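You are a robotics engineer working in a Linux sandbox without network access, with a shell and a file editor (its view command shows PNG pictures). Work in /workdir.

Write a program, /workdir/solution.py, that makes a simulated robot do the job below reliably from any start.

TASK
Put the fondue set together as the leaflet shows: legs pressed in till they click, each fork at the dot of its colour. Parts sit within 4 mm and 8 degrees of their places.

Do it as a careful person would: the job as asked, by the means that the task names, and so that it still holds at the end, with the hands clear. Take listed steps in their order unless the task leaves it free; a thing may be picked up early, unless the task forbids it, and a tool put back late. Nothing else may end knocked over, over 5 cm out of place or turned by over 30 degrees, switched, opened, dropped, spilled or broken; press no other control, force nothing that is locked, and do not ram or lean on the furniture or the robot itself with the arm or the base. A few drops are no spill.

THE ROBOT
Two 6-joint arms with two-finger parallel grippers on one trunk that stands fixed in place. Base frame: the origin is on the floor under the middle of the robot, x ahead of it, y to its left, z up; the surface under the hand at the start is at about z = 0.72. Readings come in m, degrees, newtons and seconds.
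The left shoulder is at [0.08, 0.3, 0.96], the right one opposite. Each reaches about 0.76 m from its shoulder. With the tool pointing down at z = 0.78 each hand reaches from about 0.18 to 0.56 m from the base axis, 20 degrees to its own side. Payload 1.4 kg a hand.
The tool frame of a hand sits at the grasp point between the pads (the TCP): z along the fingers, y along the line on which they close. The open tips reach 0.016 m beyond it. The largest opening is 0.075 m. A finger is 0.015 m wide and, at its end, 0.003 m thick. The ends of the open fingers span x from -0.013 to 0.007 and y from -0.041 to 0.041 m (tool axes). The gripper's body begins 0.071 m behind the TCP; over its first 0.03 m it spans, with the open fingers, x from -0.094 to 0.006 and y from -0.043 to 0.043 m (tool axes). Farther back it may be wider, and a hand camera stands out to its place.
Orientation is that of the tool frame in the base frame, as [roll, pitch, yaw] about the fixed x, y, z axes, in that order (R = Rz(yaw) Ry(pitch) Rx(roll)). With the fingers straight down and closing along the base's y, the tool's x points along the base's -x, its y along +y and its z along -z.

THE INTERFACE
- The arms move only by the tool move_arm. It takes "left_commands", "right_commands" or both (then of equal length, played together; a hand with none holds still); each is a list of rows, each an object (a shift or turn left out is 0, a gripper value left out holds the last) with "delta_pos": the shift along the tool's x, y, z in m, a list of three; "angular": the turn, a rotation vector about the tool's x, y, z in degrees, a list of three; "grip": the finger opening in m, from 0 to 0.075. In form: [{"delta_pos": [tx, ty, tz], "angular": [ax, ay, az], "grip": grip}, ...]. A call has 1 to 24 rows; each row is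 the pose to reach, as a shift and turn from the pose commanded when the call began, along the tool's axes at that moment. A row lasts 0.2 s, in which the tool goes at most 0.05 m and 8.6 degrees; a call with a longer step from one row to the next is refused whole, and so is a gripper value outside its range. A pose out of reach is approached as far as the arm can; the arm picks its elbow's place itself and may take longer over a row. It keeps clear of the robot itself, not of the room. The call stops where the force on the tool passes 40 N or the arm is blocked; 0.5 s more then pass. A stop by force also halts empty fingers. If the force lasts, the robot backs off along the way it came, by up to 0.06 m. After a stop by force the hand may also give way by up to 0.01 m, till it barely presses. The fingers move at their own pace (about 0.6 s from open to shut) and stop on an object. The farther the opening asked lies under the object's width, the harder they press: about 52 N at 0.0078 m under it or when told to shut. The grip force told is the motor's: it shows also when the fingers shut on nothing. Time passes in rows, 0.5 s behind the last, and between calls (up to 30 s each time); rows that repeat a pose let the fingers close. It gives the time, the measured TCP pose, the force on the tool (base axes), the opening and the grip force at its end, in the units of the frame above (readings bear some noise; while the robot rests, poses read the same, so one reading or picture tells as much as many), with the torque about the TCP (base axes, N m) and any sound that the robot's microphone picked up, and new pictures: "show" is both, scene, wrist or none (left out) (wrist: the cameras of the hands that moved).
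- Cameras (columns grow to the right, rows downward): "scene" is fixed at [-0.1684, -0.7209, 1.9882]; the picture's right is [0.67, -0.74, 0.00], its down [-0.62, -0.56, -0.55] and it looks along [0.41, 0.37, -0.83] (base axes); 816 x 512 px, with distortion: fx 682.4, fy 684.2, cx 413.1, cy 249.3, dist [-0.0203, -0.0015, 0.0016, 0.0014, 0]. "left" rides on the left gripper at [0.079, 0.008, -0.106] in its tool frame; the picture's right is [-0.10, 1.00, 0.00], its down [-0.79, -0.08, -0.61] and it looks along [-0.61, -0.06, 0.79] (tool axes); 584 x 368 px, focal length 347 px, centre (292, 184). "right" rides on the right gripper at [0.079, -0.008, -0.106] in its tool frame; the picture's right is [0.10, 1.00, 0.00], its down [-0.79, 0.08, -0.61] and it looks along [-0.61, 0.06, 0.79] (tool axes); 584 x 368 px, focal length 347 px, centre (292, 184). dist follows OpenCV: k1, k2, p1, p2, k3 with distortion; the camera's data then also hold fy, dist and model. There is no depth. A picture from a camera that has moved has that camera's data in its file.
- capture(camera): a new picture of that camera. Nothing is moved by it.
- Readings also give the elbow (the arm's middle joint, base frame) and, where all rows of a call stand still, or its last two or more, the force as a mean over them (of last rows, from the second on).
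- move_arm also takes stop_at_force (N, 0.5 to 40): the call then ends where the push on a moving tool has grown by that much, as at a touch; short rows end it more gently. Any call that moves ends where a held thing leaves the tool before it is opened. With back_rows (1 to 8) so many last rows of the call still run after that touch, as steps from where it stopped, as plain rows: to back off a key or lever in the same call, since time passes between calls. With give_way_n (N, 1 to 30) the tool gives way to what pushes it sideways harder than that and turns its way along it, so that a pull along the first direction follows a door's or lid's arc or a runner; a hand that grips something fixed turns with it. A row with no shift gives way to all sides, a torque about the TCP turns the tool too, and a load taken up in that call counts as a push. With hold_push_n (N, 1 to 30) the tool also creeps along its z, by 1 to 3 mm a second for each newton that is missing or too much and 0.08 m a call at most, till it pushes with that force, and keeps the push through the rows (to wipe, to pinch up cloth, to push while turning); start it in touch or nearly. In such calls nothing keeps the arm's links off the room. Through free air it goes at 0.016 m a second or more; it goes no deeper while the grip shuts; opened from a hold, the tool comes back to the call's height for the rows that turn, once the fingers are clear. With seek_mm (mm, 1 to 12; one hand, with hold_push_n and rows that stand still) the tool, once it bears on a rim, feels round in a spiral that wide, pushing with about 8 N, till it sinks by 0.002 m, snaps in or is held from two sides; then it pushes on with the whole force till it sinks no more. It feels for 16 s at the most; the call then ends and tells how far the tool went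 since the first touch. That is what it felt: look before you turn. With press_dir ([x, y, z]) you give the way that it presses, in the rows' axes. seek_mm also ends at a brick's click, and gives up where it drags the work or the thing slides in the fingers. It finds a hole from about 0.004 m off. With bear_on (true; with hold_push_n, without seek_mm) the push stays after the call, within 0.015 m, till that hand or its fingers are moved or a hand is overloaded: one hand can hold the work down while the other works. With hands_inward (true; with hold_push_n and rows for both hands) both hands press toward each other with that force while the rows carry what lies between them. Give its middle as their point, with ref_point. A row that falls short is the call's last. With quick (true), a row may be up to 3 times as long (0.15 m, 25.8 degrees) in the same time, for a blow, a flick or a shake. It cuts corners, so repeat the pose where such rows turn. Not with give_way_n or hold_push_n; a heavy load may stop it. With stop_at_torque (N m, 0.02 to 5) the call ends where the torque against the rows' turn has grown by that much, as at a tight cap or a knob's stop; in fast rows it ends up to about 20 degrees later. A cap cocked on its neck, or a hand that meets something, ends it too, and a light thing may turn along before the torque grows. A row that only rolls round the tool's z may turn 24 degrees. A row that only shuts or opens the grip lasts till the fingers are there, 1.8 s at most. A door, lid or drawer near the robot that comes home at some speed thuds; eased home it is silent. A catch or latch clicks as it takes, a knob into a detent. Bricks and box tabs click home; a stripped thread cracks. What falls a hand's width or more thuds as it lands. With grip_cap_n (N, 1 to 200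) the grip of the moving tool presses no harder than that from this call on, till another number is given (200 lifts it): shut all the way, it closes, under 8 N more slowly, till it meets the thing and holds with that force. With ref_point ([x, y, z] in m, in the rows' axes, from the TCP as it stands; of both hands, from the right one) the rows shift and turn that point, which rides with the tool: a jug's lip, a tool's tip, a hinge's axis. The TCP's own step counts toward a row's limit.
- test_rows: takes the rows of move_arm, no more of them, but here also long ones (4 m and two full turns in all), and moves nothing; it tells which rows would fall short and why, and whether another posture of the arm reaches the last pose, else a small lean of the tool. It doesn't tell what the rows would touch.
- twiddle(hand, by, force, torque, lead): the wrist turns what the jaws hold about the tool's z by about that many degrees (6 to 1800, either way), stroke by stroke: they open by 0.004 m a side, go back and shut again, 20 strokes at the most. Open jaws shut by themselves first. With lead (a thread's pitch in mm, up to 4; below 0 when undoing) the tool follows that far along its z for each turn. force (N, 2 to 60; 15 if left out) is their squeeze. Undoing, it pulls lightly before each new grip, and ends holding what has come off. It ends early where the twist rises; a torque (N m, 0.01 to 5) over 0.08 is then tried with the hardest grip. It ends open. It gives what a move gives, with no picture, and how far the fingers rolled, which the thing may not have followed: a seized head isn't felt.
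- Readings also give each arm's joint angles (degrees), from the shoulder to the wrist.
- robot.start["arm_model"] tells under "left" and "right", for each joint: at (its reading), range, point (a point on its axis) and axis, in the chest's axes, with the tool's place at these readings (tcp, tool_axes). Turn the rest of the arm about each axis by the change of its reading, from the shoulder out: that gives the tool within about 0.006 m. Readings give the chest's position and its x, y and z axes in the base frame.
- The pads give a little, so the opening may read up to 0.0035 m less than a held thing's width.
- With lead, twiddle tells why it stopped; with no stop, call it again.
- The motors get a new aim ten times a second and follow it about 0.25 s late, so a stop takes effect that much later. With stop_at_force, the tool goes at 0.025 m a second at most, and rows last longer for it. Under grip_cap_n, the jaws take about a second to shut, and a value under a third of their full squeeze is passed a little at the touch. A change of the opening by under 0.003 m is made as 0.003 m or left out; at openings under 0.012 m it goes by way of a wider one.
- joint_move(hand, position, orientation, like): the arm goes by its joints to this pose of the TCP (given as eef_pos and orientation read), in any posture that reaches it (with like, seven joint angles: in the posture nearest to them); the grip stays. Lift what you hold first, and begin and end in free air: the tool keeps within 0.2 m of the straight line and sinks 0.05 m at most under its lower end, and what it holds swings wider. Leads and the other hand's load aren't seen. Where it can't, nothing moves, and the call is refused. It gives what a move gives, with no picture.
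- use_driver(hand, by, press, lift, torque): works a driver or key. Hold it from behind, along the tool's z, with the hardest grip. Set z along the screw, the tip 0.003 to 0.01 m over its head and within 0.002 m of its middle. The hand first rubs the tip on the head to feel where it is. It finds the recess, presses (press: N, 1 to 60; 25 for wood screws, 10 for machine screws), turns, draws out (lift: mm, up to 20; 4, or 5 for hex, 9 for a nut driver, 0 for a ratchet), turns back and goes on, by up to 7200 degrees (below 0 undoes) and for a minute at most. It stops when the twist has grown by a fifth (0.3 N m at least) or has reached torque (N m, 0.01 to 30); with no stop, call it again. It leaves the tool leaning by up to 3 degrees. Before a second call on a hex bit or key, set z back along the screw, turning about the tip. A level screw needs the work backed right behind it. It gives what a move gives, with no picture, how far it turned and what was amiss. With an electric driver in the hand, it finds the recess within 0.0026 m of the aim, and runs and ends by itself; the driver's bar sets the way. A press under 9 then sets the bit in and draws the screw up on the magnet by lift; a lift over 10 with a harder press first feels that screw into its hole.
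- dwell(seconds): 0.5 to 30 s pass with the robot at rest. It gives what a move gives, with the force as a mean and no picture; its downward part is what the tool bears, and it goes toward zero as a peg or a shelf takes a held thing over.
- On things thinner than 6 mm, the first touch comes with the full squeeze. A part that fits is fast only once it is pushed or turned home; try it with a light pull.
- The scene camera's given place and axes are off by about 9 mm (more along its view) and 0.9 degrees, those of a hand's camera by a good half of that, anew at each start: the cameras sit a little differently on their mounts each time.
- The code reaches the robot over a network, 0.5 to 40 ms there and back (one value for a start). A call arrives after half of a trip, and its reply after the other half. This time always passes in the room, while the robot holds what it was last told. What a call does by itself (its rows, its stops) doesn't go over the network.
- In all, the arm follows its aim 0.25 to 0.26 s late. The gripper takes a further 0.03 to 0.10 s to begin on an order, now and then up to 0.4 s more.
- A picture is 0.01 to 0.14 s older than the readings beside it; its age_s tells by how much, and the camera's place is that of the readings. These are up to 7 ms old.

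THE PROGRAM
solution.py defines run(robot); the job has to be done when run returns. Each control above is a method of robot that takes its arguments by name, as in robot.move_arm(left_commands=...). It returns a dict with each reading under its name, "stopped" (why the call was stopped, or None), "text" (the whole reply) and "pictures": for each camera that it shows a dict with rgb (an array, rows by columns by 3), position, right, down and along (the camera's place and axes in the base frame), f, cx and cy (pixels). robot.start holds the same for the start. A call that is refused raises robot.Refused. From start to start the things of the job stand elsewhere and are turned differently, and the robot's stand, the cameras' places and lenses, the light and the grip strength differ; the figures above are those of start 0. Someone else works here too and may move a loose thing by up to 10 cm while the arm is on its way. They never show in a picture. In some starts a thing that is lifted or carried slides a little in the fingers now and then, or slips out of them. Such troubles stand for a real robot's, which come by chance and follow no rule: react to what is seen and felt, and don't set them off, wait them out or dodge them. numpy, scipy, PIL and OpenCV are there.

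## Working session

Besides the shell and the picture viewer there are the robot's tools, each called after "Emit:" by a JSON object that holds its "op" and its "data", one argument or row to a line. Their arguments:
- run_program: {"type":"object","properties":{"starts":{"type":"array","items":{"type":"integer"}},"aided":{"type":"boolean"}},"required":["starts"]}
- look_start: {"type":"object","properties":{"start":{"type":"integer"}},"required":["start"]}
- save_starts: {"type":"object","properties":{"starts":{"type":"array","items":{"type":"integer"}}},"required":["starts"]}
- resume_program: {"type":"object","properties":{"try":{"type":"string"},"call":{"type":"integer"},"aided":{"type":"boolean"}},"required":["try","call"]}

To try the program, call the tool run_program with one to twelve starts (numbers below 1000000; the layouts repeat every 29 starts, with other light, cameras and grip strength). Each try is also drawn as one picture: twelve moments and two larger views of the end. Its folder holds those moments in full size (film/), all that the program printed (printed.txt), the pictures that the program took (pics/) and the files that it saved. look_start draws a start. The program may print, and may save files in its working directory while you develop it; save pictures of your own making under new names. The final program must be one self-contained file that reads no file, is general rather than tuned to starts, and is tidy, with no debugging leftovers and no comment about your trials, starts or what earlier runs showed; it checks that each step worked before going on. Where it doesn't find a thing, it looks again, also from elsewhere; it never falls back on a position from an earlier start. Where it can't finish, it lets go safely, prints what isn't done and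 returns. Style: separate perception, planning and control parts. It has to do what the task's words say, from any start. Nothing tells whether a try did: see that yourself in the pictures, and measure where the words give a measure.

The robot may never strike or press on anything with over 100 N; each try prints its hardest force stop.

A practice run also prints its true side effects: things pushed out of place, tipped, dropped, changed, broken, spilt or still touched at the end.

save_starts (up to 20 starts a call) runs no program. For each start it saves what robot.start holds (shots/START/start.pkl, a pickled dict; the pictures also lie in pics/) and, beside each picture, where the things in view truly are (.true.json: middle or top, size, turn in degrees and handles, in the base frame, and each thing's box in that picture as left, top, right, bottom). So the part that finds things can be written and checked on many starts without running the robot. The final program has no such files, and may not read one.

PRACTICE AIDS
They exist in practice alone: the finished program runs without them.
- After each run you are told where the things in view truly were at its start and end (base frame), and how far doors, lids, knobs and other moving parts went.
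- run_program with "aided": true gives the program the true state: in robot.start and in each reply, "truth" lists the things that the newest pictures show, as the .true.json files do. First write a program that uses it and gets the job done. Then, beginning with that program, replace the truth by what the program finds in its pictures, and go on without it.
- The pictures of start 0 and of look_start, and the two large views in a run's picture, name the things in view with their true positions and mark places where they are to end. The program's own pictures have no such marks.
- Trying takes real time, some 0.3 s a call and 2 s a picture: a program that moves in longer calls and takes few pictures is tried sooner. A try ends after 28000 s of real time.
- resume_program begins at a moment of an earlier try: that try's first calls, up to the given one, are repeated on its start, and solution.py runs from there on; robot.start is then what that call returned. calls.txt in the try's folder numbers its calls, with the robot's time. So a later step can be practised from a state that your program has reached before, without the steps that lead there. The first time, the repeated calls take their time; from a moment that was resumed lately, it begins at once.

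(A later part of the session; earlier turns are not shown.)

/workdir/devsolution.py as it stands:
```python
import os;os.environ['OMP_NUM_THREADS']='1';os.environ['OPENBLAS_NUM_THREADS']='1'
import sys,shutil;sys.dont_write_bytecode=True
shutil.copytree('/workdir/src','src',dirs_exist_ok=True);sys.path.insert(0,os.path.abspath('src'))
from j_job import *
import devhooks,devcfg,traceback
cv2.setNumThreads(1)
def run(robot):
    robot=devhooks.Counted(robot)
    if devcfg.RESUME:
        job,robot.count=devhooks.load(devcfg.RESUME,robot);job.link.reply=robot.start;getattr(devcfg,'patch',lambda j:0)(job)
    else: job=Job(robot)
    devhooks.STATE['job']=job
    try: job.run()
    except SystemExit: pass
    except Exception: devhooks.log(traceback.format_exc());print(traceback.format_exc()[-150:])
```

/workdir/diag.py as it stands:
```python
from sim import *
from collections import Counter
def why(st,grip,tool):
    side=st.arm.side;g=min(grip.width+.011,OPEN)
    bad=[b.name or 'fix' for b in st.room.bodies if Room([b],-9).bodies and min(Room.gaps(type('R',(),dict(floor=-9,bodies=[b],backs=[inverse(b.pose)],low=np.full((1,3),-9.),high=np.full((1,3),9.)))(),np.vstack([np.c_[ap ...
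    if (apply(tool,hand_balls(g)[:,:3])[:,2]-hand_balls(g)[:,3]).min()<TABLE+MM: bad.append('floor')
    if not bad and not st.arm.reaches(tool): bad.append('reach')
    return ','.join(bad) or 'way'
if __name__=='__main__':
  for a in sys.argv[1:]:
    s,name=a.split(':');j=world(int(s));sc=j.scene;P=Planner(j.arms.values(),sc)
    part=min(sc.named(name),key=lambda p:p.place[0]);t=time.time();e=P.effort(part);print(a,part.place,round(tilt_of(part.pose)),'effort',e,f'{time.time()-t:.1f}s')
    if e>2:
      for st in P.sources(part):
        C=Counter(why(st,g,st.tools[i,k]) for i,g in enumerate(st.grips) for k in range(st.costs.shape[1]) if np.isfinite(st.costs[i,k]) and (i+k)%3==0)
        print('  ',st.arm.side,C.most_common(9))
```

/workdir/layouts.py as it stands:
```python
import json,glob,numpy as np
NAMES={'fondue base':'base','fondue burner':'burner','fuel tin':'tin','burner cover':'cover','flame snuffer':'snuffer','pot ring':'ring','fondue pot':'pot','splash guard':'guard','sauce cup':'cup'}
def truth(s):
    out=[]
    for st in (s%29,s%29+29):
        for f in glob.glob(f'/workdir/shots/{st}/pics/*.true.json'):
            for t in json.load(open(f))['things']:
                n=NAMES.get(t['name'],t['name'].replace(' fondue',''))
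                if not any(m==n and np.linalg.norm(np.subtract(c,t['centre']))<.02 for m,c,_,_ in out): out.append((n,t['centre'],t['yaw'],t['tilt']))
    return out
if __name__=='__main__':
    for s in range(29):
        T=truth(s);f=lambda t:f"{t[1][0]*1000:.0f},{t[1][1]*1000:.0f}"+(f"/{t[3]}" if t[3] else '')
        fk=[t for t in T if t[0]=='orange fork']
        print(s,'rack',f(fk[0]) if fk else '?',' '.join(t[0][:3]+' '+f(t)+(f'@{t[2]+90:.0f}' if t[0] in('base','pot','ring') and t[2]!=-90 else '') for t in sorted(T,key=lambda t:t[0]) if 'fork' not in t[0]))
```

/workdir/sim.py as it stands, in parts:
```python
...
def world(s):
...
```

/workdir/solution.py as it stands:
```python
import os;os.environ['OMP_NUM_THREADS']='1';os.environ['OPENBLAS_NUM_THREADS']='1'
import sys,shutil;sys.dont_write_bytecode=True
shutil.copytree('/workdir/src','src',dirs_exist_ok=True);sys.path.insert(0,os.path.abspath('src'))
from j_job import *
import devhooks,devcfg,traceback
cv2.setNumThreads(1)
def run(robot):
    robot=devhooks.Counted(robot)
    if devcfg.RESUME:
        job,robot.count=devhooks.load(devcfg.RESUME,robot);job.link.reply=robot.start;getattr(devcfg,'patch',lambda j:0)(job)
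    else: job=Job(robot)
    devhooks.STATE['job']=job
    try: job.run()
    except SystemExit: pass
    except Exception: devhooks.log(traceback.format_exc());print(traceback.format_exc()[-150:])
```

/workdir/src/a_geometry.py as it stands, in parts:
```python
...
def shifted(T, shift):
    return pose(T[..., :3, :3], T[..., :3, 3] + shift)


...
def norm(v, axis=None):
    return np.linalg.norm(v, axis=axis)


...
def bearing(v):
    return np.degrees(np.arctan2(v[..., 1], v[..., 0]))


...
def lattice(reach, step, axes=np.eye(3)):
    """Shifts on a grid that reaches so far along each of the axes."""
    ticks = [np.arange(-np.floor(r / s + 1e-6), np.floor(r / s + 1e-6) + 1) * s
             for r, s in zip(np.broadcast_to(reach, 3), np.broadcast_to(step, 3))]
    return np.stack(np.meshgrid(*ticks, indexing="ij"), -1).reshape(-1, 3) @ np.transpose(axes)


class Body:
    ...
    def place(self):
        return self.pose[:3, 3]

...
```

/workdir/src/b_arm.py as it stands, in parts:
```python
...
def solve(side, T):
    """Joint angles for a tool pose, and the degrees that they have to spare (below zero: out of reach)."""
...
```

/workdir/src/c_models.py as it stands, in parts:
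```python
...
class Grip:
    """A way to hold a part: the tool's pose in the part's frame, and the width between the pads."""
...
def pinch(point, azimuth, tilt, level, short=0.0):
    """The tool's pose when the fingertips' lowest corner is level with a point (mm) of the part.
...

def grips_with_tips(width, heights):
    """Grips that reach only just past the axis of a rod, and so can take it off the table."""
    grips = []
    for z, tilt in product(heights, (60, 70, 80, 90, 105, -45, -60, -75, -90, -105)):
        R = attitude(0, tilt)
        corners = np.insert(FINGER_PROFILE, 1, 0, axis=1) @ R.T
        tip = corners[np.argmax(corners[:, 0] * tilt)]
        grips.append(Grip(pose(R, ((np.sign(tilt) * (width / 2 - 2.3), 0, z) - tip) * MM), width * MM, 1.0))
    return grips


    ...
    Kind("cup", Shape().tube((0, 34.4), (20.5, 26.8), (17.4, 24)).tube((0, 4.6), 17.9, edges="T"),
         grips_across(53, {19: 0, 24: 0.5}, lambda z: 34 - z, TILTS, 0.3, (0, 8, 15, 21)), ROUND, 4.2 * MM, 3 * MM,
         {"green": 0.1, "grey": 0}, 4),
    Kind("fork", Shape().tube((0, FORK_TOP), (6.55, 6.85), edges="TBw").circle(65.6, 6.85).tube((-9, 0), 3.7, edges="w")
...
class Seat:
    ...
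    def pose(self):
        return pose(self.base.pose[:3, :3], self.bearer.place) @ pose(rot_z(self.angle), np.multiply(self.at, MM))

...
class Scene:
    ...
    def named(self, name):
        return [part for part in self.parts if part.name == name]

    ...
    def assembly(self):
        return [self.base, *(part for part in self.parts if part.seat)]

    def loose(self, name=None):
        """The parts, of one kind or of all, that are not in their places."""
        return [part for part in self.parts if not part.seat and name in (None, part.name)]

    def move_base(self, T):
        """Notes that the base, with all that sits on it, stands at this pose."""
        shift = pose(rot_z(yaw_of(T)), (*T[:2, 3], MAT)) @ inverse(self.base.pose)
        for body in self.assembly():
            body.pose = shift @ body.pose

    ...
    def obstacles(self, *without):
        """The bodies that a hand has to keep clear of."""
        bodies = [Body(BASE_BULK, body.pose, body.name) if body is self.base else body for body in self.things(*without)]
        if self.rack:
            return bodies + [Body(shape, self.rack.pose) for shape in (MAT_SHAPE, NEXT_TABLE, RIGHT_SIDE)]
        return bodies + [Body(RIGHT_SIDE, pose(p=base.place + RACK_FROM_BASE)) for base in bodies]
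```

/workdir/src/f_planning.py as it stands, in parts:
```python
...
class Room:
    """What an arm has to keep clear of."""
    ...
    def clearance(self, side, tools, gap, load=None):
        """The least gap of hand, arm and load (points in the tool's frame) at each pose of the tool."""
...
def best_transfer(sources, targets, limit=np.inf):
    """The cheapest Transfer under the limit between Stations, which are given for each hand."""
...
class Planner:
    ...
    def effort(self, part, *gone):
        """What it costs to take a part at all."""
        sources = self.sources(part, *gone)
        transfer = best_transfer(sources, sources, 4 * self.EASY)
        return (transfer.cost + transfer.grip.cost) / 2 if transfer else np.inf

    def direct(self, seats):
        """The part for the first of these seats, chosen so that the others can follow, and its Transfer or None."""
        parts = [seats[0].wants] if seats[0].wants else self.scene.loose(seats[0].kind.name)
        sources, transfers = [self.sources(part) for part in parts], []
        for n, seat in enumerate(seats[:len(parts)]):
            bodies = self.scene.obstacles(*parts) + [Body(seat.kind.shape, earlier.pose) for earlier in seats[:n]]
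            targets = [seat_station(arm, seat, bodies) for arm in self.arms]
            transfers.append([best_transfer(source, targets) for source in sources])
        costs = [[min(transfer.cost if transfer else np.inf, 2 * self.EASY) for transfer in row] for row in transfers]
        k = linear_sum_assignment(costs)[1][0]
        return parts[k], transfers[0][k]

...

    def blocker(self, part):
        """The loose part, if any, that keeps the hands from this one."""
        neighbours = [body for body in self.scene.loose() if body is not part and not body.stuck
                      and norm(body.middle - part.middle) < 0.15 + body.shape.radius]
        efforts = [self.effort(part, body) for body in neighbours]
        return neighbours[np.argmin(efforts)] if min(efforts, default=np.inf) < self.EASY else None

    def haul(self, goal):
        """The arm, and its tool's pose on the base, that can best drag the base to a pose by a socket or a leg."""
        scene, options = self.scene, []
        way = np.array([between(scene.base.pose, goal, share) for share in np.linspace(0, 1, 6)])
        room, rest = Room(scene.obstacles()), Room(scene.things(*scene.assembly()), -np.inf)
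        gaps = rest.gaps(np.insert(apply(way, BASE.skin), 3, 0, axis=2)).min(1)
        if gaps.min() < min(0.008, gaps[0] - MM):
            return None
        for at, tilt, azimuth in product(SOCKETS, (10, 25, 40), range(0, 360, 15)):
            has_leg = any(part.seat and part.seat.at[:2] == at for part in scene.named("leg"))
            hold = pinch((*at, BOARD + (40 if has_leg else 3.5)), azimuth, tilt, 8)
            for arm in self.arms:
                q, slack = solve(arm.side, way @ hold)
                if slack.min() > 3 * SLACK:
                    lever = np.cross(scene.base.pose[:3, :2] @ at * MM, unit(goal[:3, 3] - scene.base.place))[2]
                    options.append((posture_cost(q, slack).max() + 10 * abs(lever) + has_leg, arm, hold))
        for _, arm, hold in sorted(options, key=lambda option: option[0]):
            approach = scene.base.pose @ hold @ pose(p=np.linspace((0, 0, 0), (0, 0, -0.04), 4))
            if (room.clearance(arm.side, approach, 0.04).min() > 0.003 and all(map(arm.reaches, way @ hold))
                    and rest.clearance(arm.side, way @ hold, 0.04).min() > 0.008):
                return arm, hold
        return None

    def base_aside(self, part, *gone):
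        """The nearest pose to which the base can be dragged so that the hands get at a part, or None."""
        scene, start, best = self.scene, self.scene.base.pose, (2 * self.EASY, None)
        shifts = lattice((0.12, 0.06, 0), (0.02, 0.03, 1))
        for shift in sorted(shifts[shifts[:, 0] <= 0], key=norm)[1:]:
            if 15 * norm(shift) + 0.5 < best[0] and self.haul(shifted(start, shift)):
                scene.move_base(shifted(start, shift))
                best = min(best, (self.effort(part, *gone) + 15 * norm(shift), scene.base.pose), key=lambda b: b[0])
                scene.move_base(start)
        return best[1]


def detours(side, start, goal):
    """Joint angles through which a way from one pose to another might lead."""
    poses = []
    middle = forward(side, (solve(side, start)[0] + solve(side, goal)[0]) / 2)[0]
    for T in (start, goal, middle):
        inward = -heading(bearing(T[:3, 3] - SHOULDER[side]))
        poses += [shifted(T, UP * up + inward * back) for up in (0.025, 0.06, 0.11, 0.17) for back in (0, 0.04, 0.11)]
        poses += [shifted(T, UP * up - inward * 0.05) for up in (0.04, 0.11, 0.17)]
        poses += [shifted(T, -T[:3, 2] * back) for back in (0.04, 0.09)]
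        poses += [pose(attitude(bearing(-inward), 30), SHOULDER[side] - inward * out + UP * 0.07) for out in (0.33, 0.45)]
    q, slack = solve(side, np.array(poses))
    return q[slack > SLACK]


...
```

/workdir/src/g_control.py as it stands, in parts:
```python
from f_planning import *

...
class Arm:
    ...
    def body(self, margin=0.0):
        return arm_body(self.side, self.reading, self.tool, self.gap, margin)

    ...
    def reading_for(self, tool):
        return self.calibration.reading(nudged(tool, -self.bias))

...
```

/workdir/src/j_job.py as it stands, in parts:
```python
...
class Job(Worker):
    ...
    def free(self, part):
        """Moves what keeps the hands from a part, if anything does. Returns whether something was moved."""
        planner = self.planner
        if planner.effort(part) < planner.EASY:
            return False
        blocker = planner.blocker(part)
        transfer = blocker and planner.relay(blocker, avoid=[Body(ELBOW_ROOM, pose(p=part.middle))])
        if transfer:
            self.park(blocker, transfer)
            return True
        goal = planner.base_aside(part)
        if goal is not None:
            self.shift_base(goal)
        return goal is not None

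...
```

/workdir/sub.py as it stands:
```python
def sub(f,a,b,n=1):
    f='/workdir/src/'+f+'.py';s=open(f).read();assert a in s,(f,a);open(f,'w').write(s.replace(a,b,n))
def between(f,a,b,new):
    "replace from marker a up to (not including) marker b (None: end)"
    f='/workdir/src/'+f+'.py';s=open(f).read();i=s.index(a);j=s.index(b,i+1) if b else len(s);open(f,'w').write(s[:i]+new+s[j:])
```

```bash
cd /workdir; python3 layouts.py
```

```text
0 rack 255,-537 bas 385,-110 bur 510,-310 cov 420,-310 cup 262,135 cup 195,43/21 cup 415,185 gua 470,-430 pot 350,298@182 rin 292,-425 snu 330,-310 tin 197,-213/26
1 rack 255,-587 bas 385,-160 bur 592,-231/10 cov 590,-393/10 cup 234,63 cup 358,85 cup 709,285 cup 701,131 gua 470,-480 pot 372,233@157 rin 292,-475 snu 371,-639 tin 187,-345/15
2 rack 304,-535 bas 430,-106@1 bur 625,-116/14 cov 467,-306 cup 308,90 cup 409,97 cup 658,84 cup 697,272 gua 518,-426 pot 340,299@234 rin 341,-422@1 snu 361,-297 tin 276,-304
3 rack 305,-537 bas 435,-110 bur 627,-200/15 cov 682,-43 cup 246,128/23 cup 391,115 cup 467,130 cup 686,150 gua 520,-430 pot 449,346@-89 rin 295,-430@4 snu 243,-205/33 tin 448,-316
4 rack 301,-536 bas 426,-108@1 bur 465,-416 cov 557,-334 cup 274,140 cup 363,113 cup 562,111 cup 707,-78 gua 584,-462 pot 423,298@204 rin 337,-424@1 snu 373,-308 tin 311,-308
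5 rack 305,-537 bas 435,-110 bur 635,-302/12 cov 470,-310 cup 308,99 cup 383,182 cup 536,101 cup 628,36/18 gua 520,-430 pot 380,354@245 rin 342,-425 snu 242,-283/8 tin 309,-314
6 rack 260,-464 bas 385,-35@1 bur 583,-161/13 cov 422,-235 cup 338,189 cup 417,211 cup 667,-34 cup 232,182 gua 474,-354 pot 322,329@181 rin 296,-352@1 snu 283,-225 tin 191,-243/17
7 rack 255,-537 bas 385,-110 bur 665,-98 cov 420,-310 cup 304,105 cup 631,-12 cup 714,241 gua 470,-430 pot 247,293@266 rin 292,-425 snu 360,-586 tin 250,-310
8 rack 289,-541 bas 424,-115@-1 bur 617,-160/14 cov 457,-315 cup 276,102 cup 364,136 cup 700,122 cup 737,268 gua 505,-436 pot 370,251@179 rin 328,-429@-1 snu 367,-314 tin 287,-314
9 rack 256,-547 bas 387,-120 bur 512,-320 cov 422,-320 cup 239,101 cup 333,68 cup 627,-56 cup 578,119/21 gua 471,-440 pot 303,289@-42 rin 294,-435 snu 312,-323 tin 209,-199
10 rack 305,-537 bas 435,-110 bur 646,-36 cov 470,-310 cup 305,115 cup 430,94 cup 461,302 cup 606,81 gua 520,-430 pot 313,286@263 rin 342,-425 snu 307,-319 tin 237,-268/16
11 rack 255,-587 bas 385,-160 bur 589,-271/11 cov 420,-360 cup 230,41 cup 352,101 cup 701,141 cup 435,84 gua 535,-427 pot 372,261@-10 rin 293,-475 snu 330,-360 tin 187,-222/15
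12 rack 255,-537 bas 385,-110 bur 671,-88 cov 411,-307 cup 197,141/25 cup 339,95 cup 503,143 cup 722,88 gua 470,-430 pot 327,255@180 rin 293,-425 snu 192,-225/8 tin 250,-310
13 rack 255,-487 bas 385,-60 bur 576,-203/16 cov 420,-260 cup 298,153 cup 588,287/13 cup 631,-37 gua 470,-380 pot 339,354@227 rin 283,-387@175 snu 330,-260 tin 206,-217
14 rack 305,-537 bas 435,-110 bur 685,-73 cov 470,-310 cup 305,115 cup 391,115 cup 705,316 cup 651,159 gua 520,-430 pot 377,255@180 rin 342,-425 snu 263,-300 tin 246,-158/25
15 rack 255,-487 bas 385,-60 bur 547,-252 cov 575,-140/14 cup 228,133 cup 385,183 cup 676,236 cup 707,65 gua 519,-373 pot 352,358@17 rin 292,-375 tin 361,-262
16 rack 305,-587 bas 435,-160 bur 560,-360 cov 470,-360 cup 274,90 cup 421,45 cup 634,-221/14 cup 753,174 gua 520,-480 pot 433,309/8@22 rin 342,-475 snu 324,-367 tin 262,-363
17 rack 305,-537 bas 435,-110 bur 608,-306 cov 470,-310 cup 272,91 cup 365,105 cup 492,129 cup 667,-51 gua 520,-430 pot 403,296@217 rin 342,-425 snu 380,-310 tin 300,-310
18 rack 292,-547 bas 431,-123@-1 bur 552,-326 cov 462,-324 cup 282,100 cup 394,80 cup 690,44 cup 711,-57 gua 509,-445 pot 352,287@201 rin 332,-436@-1 snu 324,-327 tin 238,-327/26
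19 rack 343,-527 bas 475,-100 bur 714,-87 cov 509,-300 cup 315,102 cup 469,99 cup 561,100 cup 677,68/14 gua 558,-421 pot 419,265@180 rin 344,-414@264 snu 419,-300 tin 436,-587
20 rack 305,-537 bas 435,-110 bur 640,-299/11 cov 470,-310 cup 259,90 cup 445,151 cup 528,313 cup 712,161 gua 520,-430 pot 337,308@209 rin 319,-437@180 snu 380,-310 tin 245,-185/22
21 rack 303,-520 bas 430,-92 bur 588,-299 cov 466,-292 cup 276,122 cup 422,126 cup 664,-64 cup 731,209 gua 545,-427 pot 395,293@170 rin 339,-407 snu 238,-163/32 tin 296,-293
22 rack 257,-499 bas 378,-70@1 bur 507,-267 cov 417,-269 cup 334,164 cup 385,245 cup 663,68 cup 574,-48/16 gua 543,-394 pot 260,321@-88 rin 292,-387@1 snu 305,-258 tin 247,-273
23 rack 355,-537 bas 449,-95@-84 bur 681,-256/13 cov 520,-310 cup 339,265 cup 495,124 cup 779,167 cup 636,139 gua 570,-430 pot 497,322@266 rin 392,-425 snu 430,-310 tin 350,-310
24 rack 355,-487 bas 485,-60 bur 688,-282/11 cov 520,-260 cup 318,140 cup 401,155 cup 738,13 cup 654,135 gua 570,-380 pot 388,307@191 rin 392,-375 snu 430,-260 tin 293,-200/20
25 rack 305,-537 bas 435,-110 bur 694,-40 cov 470,-310 cup 265,133 cup 363,127 cup 477,115 cup 717,266 gua 520,-430 pot 409,303@207 rin 342,-425 snu 380,-310 tin 298,-317
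26 rack 304,-535 bas 434,-108 bur 652,-81 cov 469,-308 cup 304,117 cup 410,127 cup 693,206 cup 622,115/24 gua 519,-428 pot 397,299@-85 rin 353,-421@182 snu 379,-308 tin 244,-107/22
27 rack 255,-487 bas 385,-60 bur 551,-318 cov 420,-260 cup 235,151 cup 332,158 cup 602,8 cup 748,132 gua 544,-441 pot 292,343@35 rin 292,-375 snu 192,-372/8 tin 266,-267
28 rack 355,-487 bas 485,-60 bur 682,-214/13 cov 520,-260 cup 500,291 cup 480,167 cup 679,-87/18 cup 660,212 gua 570,-380 pot 346,329@90 rin 360,-399@269 snu 393,-262 tin 318,-255
```

View /workdir/start0/pics/000_scene.png

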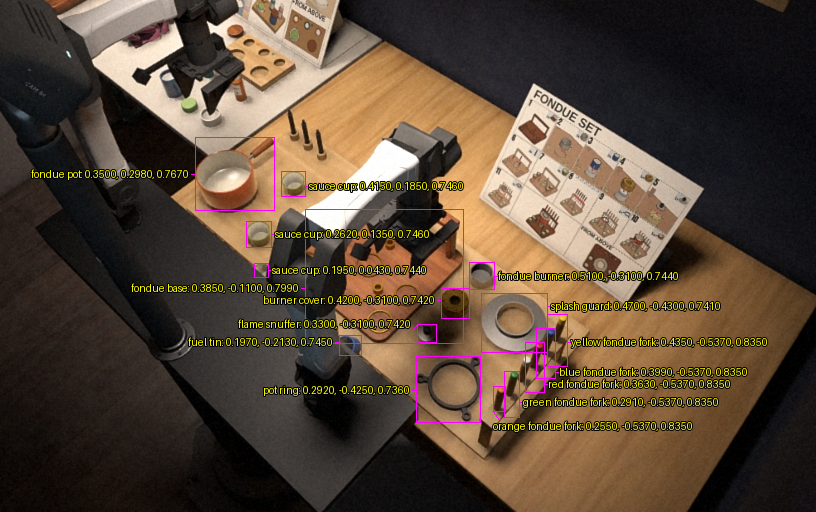

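```bash
cd /workdir; cat > d4.py <<'E'
from diag import *
for s in (23,24,27,16):
    j=world(s);sc=j.scene;P=j.planner;arm=j.arms['left']
    cups=sc.named('cup');part=max(cups,key=lambda p:p.place[0])
    oth=[c for c in cups]+sc.named('leg')+([sc.base] if s==24 else [])
    room=Room(sc.obstacles(*oth));out=[]
    az0=bearing(part.place-SHOULDER['left'])
    for z,t,sh in product((19,22,24,26,28,30),range(48,70,2),(0,4,8,12,16)):
        for az in range(-20,21,4):
            tool=pose(p=part.place)@pinch((0,0,z),az0+az,t,34-z,sh)
            sl=solve('left',arm.reading_for(tool))[1]
            if sl>SLACK:
                c=room.clearance('left',tool[None],.066)[0]/MM
                if c>1: out.append((sh/4+(z-19)/3-min(c,5)/2-min(sl,8)/4,z,t,sh,az,round(sl,1),round(c,1)))
    print(s,part.place,len(out));[print('   ',o[1:]) for o in sorted(out)[:6]]
E
python3 d4.py
```

```text
23 [0.779 0.167 0.72 ] 13
    (26, 58, 16, 8, np.float64(4.0), np.float64(4.4))
    (28, 58, 16, 8, np.float64(5.3), np.float64(6.4))
    (30, 60, 8, 8, np.float64(3.9), np.float64(2.8))
    (30, 60, 12, 8, np.float64(7.8), np.float64(2.8))
    (30, 58, 12, 8, np.float64(2.7), np.float64(8.4))
    (30, 58, 16, 8, np.float64(6.6), np.float64(8.4))
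24 [0.738 0.013 0.72 ] 14
    (30, 60, 12, 0, np.float64(4.4), np.float64(2.8))
    (30, 60, 16, 0, np.float64(8.4), np.float64(2.8))
    (30, 60, 12, -4, np.float64(4.0), np.float64(2.8))
    (30, 60, 16, -4, np.float64(7.9), np.float64(2.8))
    (30, 60, 12, 4, np.float64(3.9), np.float64(2.8))
    (30, 60, 16, 4, np.float64(7.9), np.float64(2.8))
27 [0.748 0.132 0.72 ] 1379
    (19, 58, 0, -4, np.float64(8.6), np.float64(6.4))
    (19, 58, 0, 0, np.float64(8.9), np.float64(6.4))
    (19, 58, 0, 4, np.float64(8.5), np.float64(6.4))
    (19, 58, 0, -8, np.float64(7.4), np.float64(6.4))
    (19, 58, 0, 8, np.float64(7.3), np.float64(6.4))
    (19, 58, 0, -12, np.float64(5.4), np.float64(6.4))
16 [0.753 0.174 0.72 ] 348
    (19, 56, 0, 0, np.float64(7.6), np.float64(3.0))
    (19, 56, 0, -4, np.float64(7.2), np.float64(3.0))
    (19, 56, 0, -8, np.float64(6.0), np.float64(2.9))
    (19, 56, 0, 4, np.float64(7.1), np.float64(1.5))
    (22, 56, 0, 0, np.float64(8.4), np.float64(3.0))
    (19, 56, 0, -12, np.float64(4.1), np.float64(3.0))
```

```bash
cd /workdir; python3 - <<'E'
from sub import *
sub('c_models','''def grips_with_tips(''','''def grips_at_stretch(width, top):
    """Grips on the very rim of a round part, for when the arm only just reaches it."""
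    return [Grip(pinch((0, 0, top - deep), azimuth, tilt, deep, short), width * MM, 3.5 - 0.25 * deep + 0.2 * short)
            for deep, tilt, short, azimuth in product((8, 6, 4), (57, 58.5, 60), (4, 8, 12, 16), (0, 5))]


def grips_with_tips(''')
sub('c_models','''lambda z: 34 - z, TILTS, 0.3, (0, 8, 15, 21)), ROUND, 4.2 * MM, 3 * MM,
         {"green": 0.1, "grey": 0}, 4),''','''lambda z: 34 - z, TILTS, 0.3, (0, 8, 15)) + grips_at_stretch(53, 34),
         ROUND, 4.2 * MM, 3 * MM, {"green": 0.1, "grey": 0}, 4),''')
sub('f_planning','''best_transfer(sources, sources, 4 * self.EASY)''','''best_transfer(sources, sources)''')
sub('f_planning','''        k = linear_sum_assignment(costs)[1][0]''','''        costs[0] = np.multiply(costs[0], 1.3)       # the easy ones first: that makes room for the others
        k = linear_sum_assignment(costs)[1][0]''')
between('f_planning','    def blocker(self','    def haul(','''    def blocker(self, part, effort):
        """The loose part, if any, that is worth moving to lessen the effort of taking this one."""
        neighbours = [body for body in self.scene.loose() if body is not part and not body.stuck
                      and norm(body.middle - part.middle) < 0.15 + body.shape.radius]
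        efforts = [self.effort(part, body) for body in neighbours]
        return neighbours[np.argmin(efforts)] if min(efforts, default=np.inf) < effort - self.RELAY else None

''')
between('f_planning','    def base_aside(','def detours','''    def base_aside(self, part, effort):
        """The pose, if any, to which it is worth dragging the base to lessen the effort of taking a part."""
        scene, start, best = self.scene, self.scene.base.pose, (effort - self.RELAY, None)
        least = self.effort(part, *scene.assembly())
        shifts = lattice((0.12, 0.06, 0), (0.02, 0.03, 1))
        for shift in sorted(shifts[shifts[:, 0] <= 0], key=norm)[1:]:
            if least + 15 * norm(shift) < best[0] and self.haul(shifted(start, shift)):
                scene.move_base(shifted(start, shift))
                best = min(best, (self.effort(part) + 15 * norm(shift), scene.base.pose), key=lambda b: b[0])
                scene.move_base(start)
        return best[1]


''')
sub('j_job','''        planner = self.planner
        if planner.effort(part) < planner.EASY:
            return False
        blocker = planner.blocker(part)
''','''        planner, effort = self.planner, self.planner.effort(part)
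        if effort < planner.EASY:
            return False
        blocker = planner.blocker(part, effort)
''')
sub('j_job','planner.base_aside(part)','planner.base_aside(part, effort)')
E
(timeout 550 python3 sim.py 23 26 17 > v/s1.txt 2>&1 &) ; timeout 550 python3 sim.py 24 27 18; sleep 20; cat v/s1.txt
```

```text
24 43s haul [-20. -30.] | cup 6.9 | haul [17. 26.] [-3. -4.  0.]
27 48s  [0. 0. 0.]
18 31s tin 3.0 [0. 0. 0.]
23 58s park cup 0.2 [400. 145.] | cup 5.9 [0. 0. 0.]
26 36s burner 4.3 | tin 2.7 [0. 0. 0.]
17 40s  [0. 0. 0.]
```

```bash
cd /workdir; sed -i 's/^cv2.setNumThreads(1)/cv2.setNumThreads(1);Job.MOST_TROUBLES=10/' devsolution.py; cp devsolution.py solution.py
```

```text
(no output)
```

Emit:
{"op": "run_program", "data": {
  "starts": [58,75,52,53]
}}

```text
start 58: the program ran to its end; ended at 1742 s after 1184 calls; force stops 0; side effects: none; picture: runs/023_start58/film.png
truly, at the start (base frame, m): fondue base middle [0.385, -0.11, 0.799], turned -90.0 degrees; fondue burner middle [0.51, -0.31, 0.744], turned -90.0 degrees; fuel tin middle [0.197, -0.213, 0.745], turned -84.0 degrees; burner cover middle [0.42, -0.31, 0.742], turned -90.0 degrees; flame snuffer middle [0.33, -0.31, 0.742], turned -90.0 degrees; pot ring middle [0.293, -0.425, 0.736], turned -90.0 degrees; fondue pot middle [0.35, 0.298, 0.767], turned 92.0 degrees; splash guard middle [0.47, -0.43, 0.741], turned -90.0 degrees; sauce cup middle [0.262, 0.135, 0.746], turned 100.0 degrees; sauce cup middle [0.195, 0.043, 0.744], turned 1.0 degrees; sauce cup middle [0.415, 0.185, 0.746], turned -96.0 degrees; sauce cup middle [0.661, 0.008, 0.737], turned 0.0 degrees; red fondue fork middle [0.363, -0.537, 0.835], turned -90.0 degrees; orange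 fondue fork middle [0.255, -0.537, 0.835], turned -90.0 degrees; yellow fondue fork middle [0.435, -0.537, 0.835], turned -90.0 degrees; green fondue fork middle [0.291, -0.537, 0.835], turned -90.0 degrees
truly, at the end (base frame, m): fondue base middle [0.386, -0.11, 0.799], turned -90.0 degrees; fondue burner middle [0.369, -0.111, 0.762], turned -54.0 degrees; burner cover middle [0.369, -0.112, 0.782], turned -58.0 degrees; flame snuffer middle [0.37, -0.112, 0.803], turned -60.0 degrees; pot ring middle [0.382, -0.11, 0.839], turned -90.0 degrees; fondue pot middle [0.332, -0.092, 0.876], turned -115.0 degrees; splash guard middle [0.37, -0.109, 0.92], turned -34.0 degrees; sauce cup middle [0.367, -0.224, 0.764], turned 29.0 degrees; sauce cup middle [0.28, 0.003, 0.764], turned -115.0 degrees; sauce cup middle [0.366, 0.003, 0.764], turned -105.0 degrees; sauce cup middle [0.282, -0.225, 0.764], turned -30.0 degrees; red fondue fork middle [0.509, -0.02, 0.853], turned 20.0 degrees; orange fondue fork middle [0.509, -0.055, 0.853], turned -20.0 degrees; yellow fondue fork middle [0.508, -0.093, 0.853], turned -59.0 degrees; green fondue fork middle [0.508, -0.128, 0.853], turned -39.0 degrees; blue fondue fork middle [0.51, -0.165, 0.853], turned -40.0 degrees
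Trying again: the tin does not go into its place.
Trying again: the tin cannot be put in as it sits in the fingers.
Trying again: the fingers did not close on the pot.
Trying again: the fingers did not close on the pot.
Trying again: the fingers did not close on the pot.
The fondue set is put together.

start 75: the program ran to its end; ended at 1623 s after 1087 calls; force stops 0; side effects: none; picture: runs/023_start75/film.png
truly, at the start (base frame, m): fondue base middle [0.435, -0.11, 0.799], turned -90.0 degrees; fondue burner middle [0.608, -0.306, 0.744], turned 147.0 degrees; fuel tin middle [0.3, -0.31, 0.747], turned -90.0 degrees; burner cover middle [0.47, -0.31, 0.742], turned -90.0 degrees; flame snuffer middle [0.38, -0.31, 0.742], turned -90.0 degrees; pot ring middle [0.342, -0.425, 0.736], turned -90.0 degrees; fondue pot middle [0.403, 0.296, 0.767], turned 127.0 degrees; splash guard middle [0.52, -0.43, 0.741], turned -90.0 degrees; sauce cup middle [0.272, 0.091, 0.746], turned 165.0 degrees; sauce cup middle [0.365, 0.105, 0.746], turned 171.0 degrees; sauce cup middle [0.492, 0.129, 0.746], turned 179.0 degrees; sauce cup middle [0.667, -0.051, 0.737], turned -33.0 degrees; red fondue fork middle [0.413, -0.537, 0.835], turned -90.0 degrees; orange fondue fork middle [0.305, -0.537, 0.835], turned -90.0 degrees; yellow fondue fork middle [0.485, -0.537, 0.835], turned -90.0 degrees; green fondue fork middle [0.341, -0.537, 0.835], turned -90.0 degrees
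truly, at the end (base frame, m): fondue base middle [0.436, -0.11, 0.799], turned -90.0 degrees; burner cover middle [0.419, -0.11, 0.782], turned -60.0 degrees; pot ring middle [0.431, -0.111, 0.839], turned -90.0 degrees; fondue pot middle [0.385, -0.088, 0.876], turned -123.0 degrees; splash guard middle [0.421, -0.109, 0.92], turned -43.0 degrees; sauce cup middle [0.417, -0.223, 0.764], turned 108.0 degrees; sauce cup middle [0.33, -0.223, 0.764], turned 114.0 degrees; red fondue fork middle [0.559, -0.02, 0.853], turned 20.0 degrees; orange fondue fork middle [0.558, -0.056, 0.853], turned -19.0 degrees; yellow fondue fork middle [0.559, -0.093, 0.853], turned 21.0 degrees; green fondue fork middle [0.559, -0.128, 0.853], turned -39.0 degrees; blue fondue fork middle [0.559, -0.165, 0.853], turned -52.0 degrees; white fondue fork middle [0.559, -0.2, 0.853], turned -39.0 degrees; stand leg middle [0.384, -0.169, 0.796], turned -140.0 degrees; small soap dish middle [0.485, 0.53, 0.732], turned -90.0 degrees; round guest soap middle [0.475, 0.61, 0.73], turned -90.0 degrees
Trying again: the burner slipped out of the fingers.
Trying again: the fingers did not close on the pot.
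Trying again: the fingers did not close on the pot.
Trying again: the fingers did not close on the pot.
Trying again: the fingers did not close on the pot.
The fondue set is put together.

start 52: the program ran to its end; ended at 350 s after 174 calls; force stops 0; side effects: none; picture: runs/023_start52/film.png
truly, at the start (base frame, m): fondue base middle [0.449, -0.095, 0.799], turned -174.0 degrees; fondue burner middle [0.681, -0.256, 0.741], turned -120.0 degrees; fuel tin middle [0.35, -0.31, 0.747], turned -90.0 degrees; burner cover middle [0.52, -0.31, 0.742], turned -90.0 degrees; flame snuffer middle [0.43, -0.31, 0.742], turned -90.0 degrees; pot ring middle [0.392, -0.425, 0.736], turned -90.0 degrees; fondue pot middle [0.497, 0.322, 0.767], turned 176.0 degrees; splash guard middle [0.57, -0.43, 0.741], turned -90.0 degrees; sauce cup middle [0.339, 0.265, 0.746], turned -153.0 degrees; sauce cup middle [0.495, 0.124, 0.746], turned 55.0 degrees; sauce cup middle [0.779, 0.167, 0.737], turned 173.0 degrees; sauce cup middle [0.636, 0.139, 0.746], turned 84.0 degrees; red fondue fork middle [0.463, -0.537, 0.835], turned -90.0 degrees; orange fondue fork middle [0.355, -0.537, 0.835], turned -90.0 degrees; yellow fondue fork middle [0.535, -0.537, 0.835], turned -90.0 degrees; green fondue fork middle [0.391, -0.537, 0.835], turned -90.0 degrees
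truly, at the end (base frame, m): fondue base middle [0.447, -0.098, 0.799], turned -174.0 degrees; fondue burner middle [0.444, -0.08, 0.762], turned -100.0 degrees; fuel tin middle [0.337, -0.304, 0.747], turned -92.0 degrees; burner cover middle [0.52, -0.31, 0.742], turned -90.0 degrees; flame snuffer middle [0.43, -0.31, 0.742], turned -90.0 degrees; pot ring middle [0.392, -0.425, 0.736], turned -90.0 degrees; fondue pot middle [0.497, 0.322, 0.767], turned 176.0 degrees; splash guard middle [0.57, -0.43, 0.741], turned -90.0 degrees; sauce cup middle [0.779, 0.167, 0.737], turned 173.0 degrees; sauce cup middle [0.636, 0.139, 0.746], turned 84.0 degrees; red fondue fork middle [0.463, -0.537, 0.835], turned -90.0 degrees; orange fondue fork middle [0.355, -0.537, 0.835], turned -90.0 degrees; yellow fondue fork middle [0.535, -0.537, 0.835], turned -90.0 degrees; green fondue fork middle [0.391, -0.537, 0.835], turned -90.0 degrees; blue fondue fork middle [0.499, -0.537, 0.835], turned -90.0 degrees; white fondue fork middle [0.427, -0.537, 0.835], turned -90.0 degrees
Trying again: the burner is not where it was.
Trying again: the tin cannot be put in as it sits in the fingers.
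Trying again: the tin cannot be put in as it sits in the fingers.
Giving up: the tin cannot be put in as it sits in the fingers.
Not in place: 1 x tin, 1 x cover, 1 x snuffer, 3 x leg, 4 x cup, 6 x fork, 1 x ring, 1 x pot, 1 x guard.

start 53: the program ran to its end; ended at 308 s after 155 calls; force stops 0; side effects: none; picture: runs/023_start53/film.png
truly, at the start (base frame, m): fondue base middle [0.485, -0.06, 0.799], turned -90.0 degrees; fondue burner middle [0.688, -0.282, 0.74], turned 10.0 degrees; fuel tin middle [0.293, -0.2, 0.744], turned -2.0 degrees; burner cover middle [0.52, -0.26, 0.742], turned -90.0 degrees; flame snuffer middle [0.43, -0.26, 0.742], turned -90.0 degrees; pot ring middle [0.392, -0.375, 0.736], turned -90.0 degrees; fondue pot middle [0.388, 0.307, 0.767], turned 101.0 degrees; splash guard middle [0.57, -0.38, 0.741], turned -90.0 degrees; sauce cup middle [0.318, 0.14, 0.746], turned 141.0 degrees; sauce cup middle [0.401, 0.155, 0.746], turned 165.0 degrees; sauce cup middle [0.738, 0.013, 0.737], turned 40.0 degrees; sauce cup middle [0.654, 0.135, 0.746], turned -157.0 degrees; red fondue fork middle [0.463, -0.487, 0.835], turned -90.0 degrees; orange fondue fork middle [0.355, -0.487, 0.835], turned -90.0 degrees; yellow fondue fork middle [0.535, -0.487, 0.835], turned -90.0 degrees; green fondue fork middle [0.391, -0.487, 0.835], turned -90.0 degrees
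truly, at the end (base frame, m): fondue base middle [0.485, -0.06, 0.799], turned -90.0 degrees; fondue burner middle [0.467, -0.06, 0.762], turned 34.0 degrees; fuel tin middle [0.518, 0.178, 0.747], turned 68.0 degrees; burner cover middle [0.52, -0.26, 0.742], turned -90.0 degrees; pot ring middle [0.392, -0.375, 0.736], turned -90.0 degrees; fondue pot middle [0.388, 0.307, 0.767], turned 101.0 degrees; splash guard middle [0.57, -0.38, 0.741], turned -90.0 degrees; sauce cup middle [0.401, 0.155, 0.746], turned 165.0 degrees; sauce cup middle [0.738, 0.013, 0.737], turned 40.0 degrees; sauce cup middle [0.654, 0.135, 0.746], turned -157.0 degrees; red fondue fork middle [0.463, -0.487, 0.835], turned -90.0 degrees; orange fondue fork middle [0.355, -0.487, 0.835], turned -90.0 degrees; yellow fondue fork middle [0.535, -0.487, 0.835], turned -90.0 degrees; green fondue fork middle [0.391, -0.487, 0.835], turned -90.0 degrees; blue fondue fork middle [0.499, -0.487, 0.835], turned -90.0 degrees; white fondue fork middle [0.427, -0.487, 0.835], turned -90.0 degrees
Trying again: the tin cannot be put in as it sits in the fingers.
Trying again: the tin cannot be put in as it sits in the fingers.
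Giving up: the tin cannot be put in as it sits in the fingers.
Not in place: 1 x tin, 1 x cover, 1 x snuffer, 3 x leg, 4 x cup, 6 x fork, 1 x ring, 1 x pot, 1 x guard.
```

```bash
cd /workdir; ./lg 023_start58 '====.*(tin|pot|guard|ring)|Trouble|PLACED (ring|pot|guard)' 150; echo; ./lg 023_start53 . 170 | tail -50
```

```text
[82] ==== tin left 3.86 from [204.8,-213.1,729.3] lean 6.30 grip [0.1,0.0,42.5] open 62.70
[156] Trouble the tin does not go into its place
[169] ==== tin left 2.58 from [613.8,128.0,723.4] lean 32.22 grip [-5.7,0.0,42.8] open 62.70
[181] Trouble the tin cannot be put in as it sits in the fingers
[190] ==== tin left 3.04 from [612.2,130.3,721.8] lean 39.80 grip [-6.5,0.0,42.0] open 62.70
[1014] ==== ring right 0.91 from [281.8,-427.0,729.6] lean 5.20 grip [41.9,24.5,18.5] open 26.40
[1048] PLACED ring 0.77 [0.5,-0.4,1.4] tilt 0.38 yaw 0.16
[1049] ==== pot left 1.08 from [305.6,295.3,729.1] lean 10.11 grip [45.6,-46.7,69.2] open 22.70
[1060] Trouble the fingers did not close on the pot
[1067] ==== pot left 1.56 from [309.5,300.0,726.8] lean 9.96 grip [45.6,-46.7,69.2] open 22.70
[1076] Trouble the fingers did not close on the pot
[1083] ==== pot left 2.04 from [311.7,303.6,726.9] lean 9.98 grip [45.6,-46.7,69.2] open 22.70
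[1093] Trouble the fingers did not close on the pot
[1100] ==== pot left 1.95 from [313.7,306.7,727.1] lean 19.91 grip [53.9,36.9,69.5] open 22.70
[1138] PLACED pot 0.69 [0.7,-0.4,-2.6] tilt 0.16 yaw -0.03
[1139] ==== guard right 0.07 from [472.0,-433.3,730.4] lean 21.19 grip [38.3,4.4,28.5] open 22.40
[1172] PLACED guard 0.50 [0.3,-0.1,0.7] tilt 1.45 yaw 50.00

[56] inspect burner 0.73 moved [-0.3,-0.2,0.5] tilt 11.45
[57] at grip [-0.7,-0.2,-0.5] [-4.9,0.6,0.8]
[58] gap 51.00 51.80 53.50 [-1.9,0.1,1.3]
[60] measure 1 0.77 slid [-0.3,0.2,0.2] [0.1,0.2,-0.2]
[66] measure 2 0.80 slid [0.2,0.1,-0.2] [-0.2,-0.2,0.3]
[66] hover [1.3,-1.5,19.2] tilt 0.44 yaw 0.08
[70] settled [1.2,0.3,7.5] tilt 0.15 [-1.2,0.1,0.4]
[72] measure 2 0.83 slid [0.1,-0.1,-0.2] [0.0,0.1,-0.0]
[72] hover [0.9,0.7,7.8] tilt 0.23 yaw -0.09
[76] settled [-0.1,0.5,7.8] tilt 0.11 [-1.5,-0.5,-0.1]
[77] pecked [1.4,0.4,1.1] tilt 0.48 [-0.6,0.1,-0.3]
[78] pressed [0.5,0.3,1.3] tilt 0.28 [0.4,-0.5,-1.6]
[80] measure 2 0.85 slid [0.5,-0.1,-0.5] [-0.0,0.3,-0.0]
[80] down [-0.4,0.4,0.6] tilt 0.10
[85] PLACED burner 0.81 [-0.5,0.2,-0.0] tilt 0.06 yaw 20.00
[86] CHECKPOINT burner cpu 45 t 147
[86] ==== tin left 1.99 from [297.9,-196.6,728.3] lean 25.44 grip [-4.3,0.0,43.0] open 62.70
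[91] inspect tin 0.69 moved [5.1,-4.0,-2.3] tilt 19.88
[91] ==== tin left 2.00 from [303.0,-200.6,726.0] lean 30.14 grip [-4.3,0.0,43.0] open 62.70
[94] inspect tin 0.69 moved [-3.2,-1.2,0.6] tilt 19.66
[97] inspect tin 0.73 moved [0.2,0.1,0.3] tilt 19.73
[100] at grip [0.0,0.7,-0.6] [1.3,-3.5,-1.2]
[101] gap 41.20 42.70 53.60 [0.4,-2.0,-1.1]
[104] measure 1 0.71 slid [-0.6,-0.4,-2.3] [0.4,-0.8,-0.2]
[104] Trouble the tin cannot be put in as it sits in the fingers
[105] CHECKPOINT trouble cpu 94 t 217
[105] set down tin [520.0,179.9,729.0] 0.00
[108] measure 1 0.76 slid [-0.0,0.2,0.7] [-0.4,0.5,0.1]
[114] inspect tin 0.82 moved [0.2,-0.4,1.2] tilt 0.15
[114] ==== tin left 1.96 from [520.2,179.5,730.2] lean 19.92 grip [-4.3,0.0,43.0] open 62.70
[117] inspect tin 0.83 moved [-0.5,0.3,-0.9] tilt 0.24
[119] inspect tin 0.83 moved [0.4,-0.3,0.3] tilt 0.11
[122] at grip [0.0,-0.2,-0.2] [1.1,-0.3,-0.1]
[123] gap 41.20 42.70 53.40 [-0.8,-0.1,-0.3]
[126] measure 1 0.78 slid [-1.0,0.1,-1.5] [-0.3,-0.1,0.1]
[126] Trouble the tin cannot be put in as it sits in the fingers
[127] CHECKPOINT trouble cpu 115 t 261
[127] set down tin [520.0,179.9,729.0] 0.00
[129] measure 1 0.77 slid [-0.0,-0.0,0.0] [-0.0,0.0,0.0]
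[135] inspect tin 0.81 moved [0.5,-2.0,0.8] tilt 0.12
[135] ==== tin left 2.25 from [520.5,177.9,729.8] lean 29.96 grip [-5.7,0.0,42.8] open 62.70
[138] inspect tin 0.78 moved [0.1,-0.3,-0.2] tilt 0.28
[141] inspect tin 0.76 moved [-0.4,0.5,-0.4] tilt 0.10
[142] at grip [0.6,-0.1,0.5] [-2.8,1.0,0.4]
[143] gap 41.20 42.70 54.20 [-1.5,0.1,0.6]
[146] measure 1 0.73 slid [-0.7,-0.1,-0.7] [-0.1,-0.3,0.0]
[146] Trouble the tin cannot be put in as it sits in the fingers
[146] set down tin [520.0,179.9,729.0] 0.00
[148] measure 1 0.73 slid [-0.0,-0.0,0.0] [0.0,-0.0,-0.0]
[154] inspect tin 0.77 moved [-0.8,0.1,0.6] tilt 0.32
```

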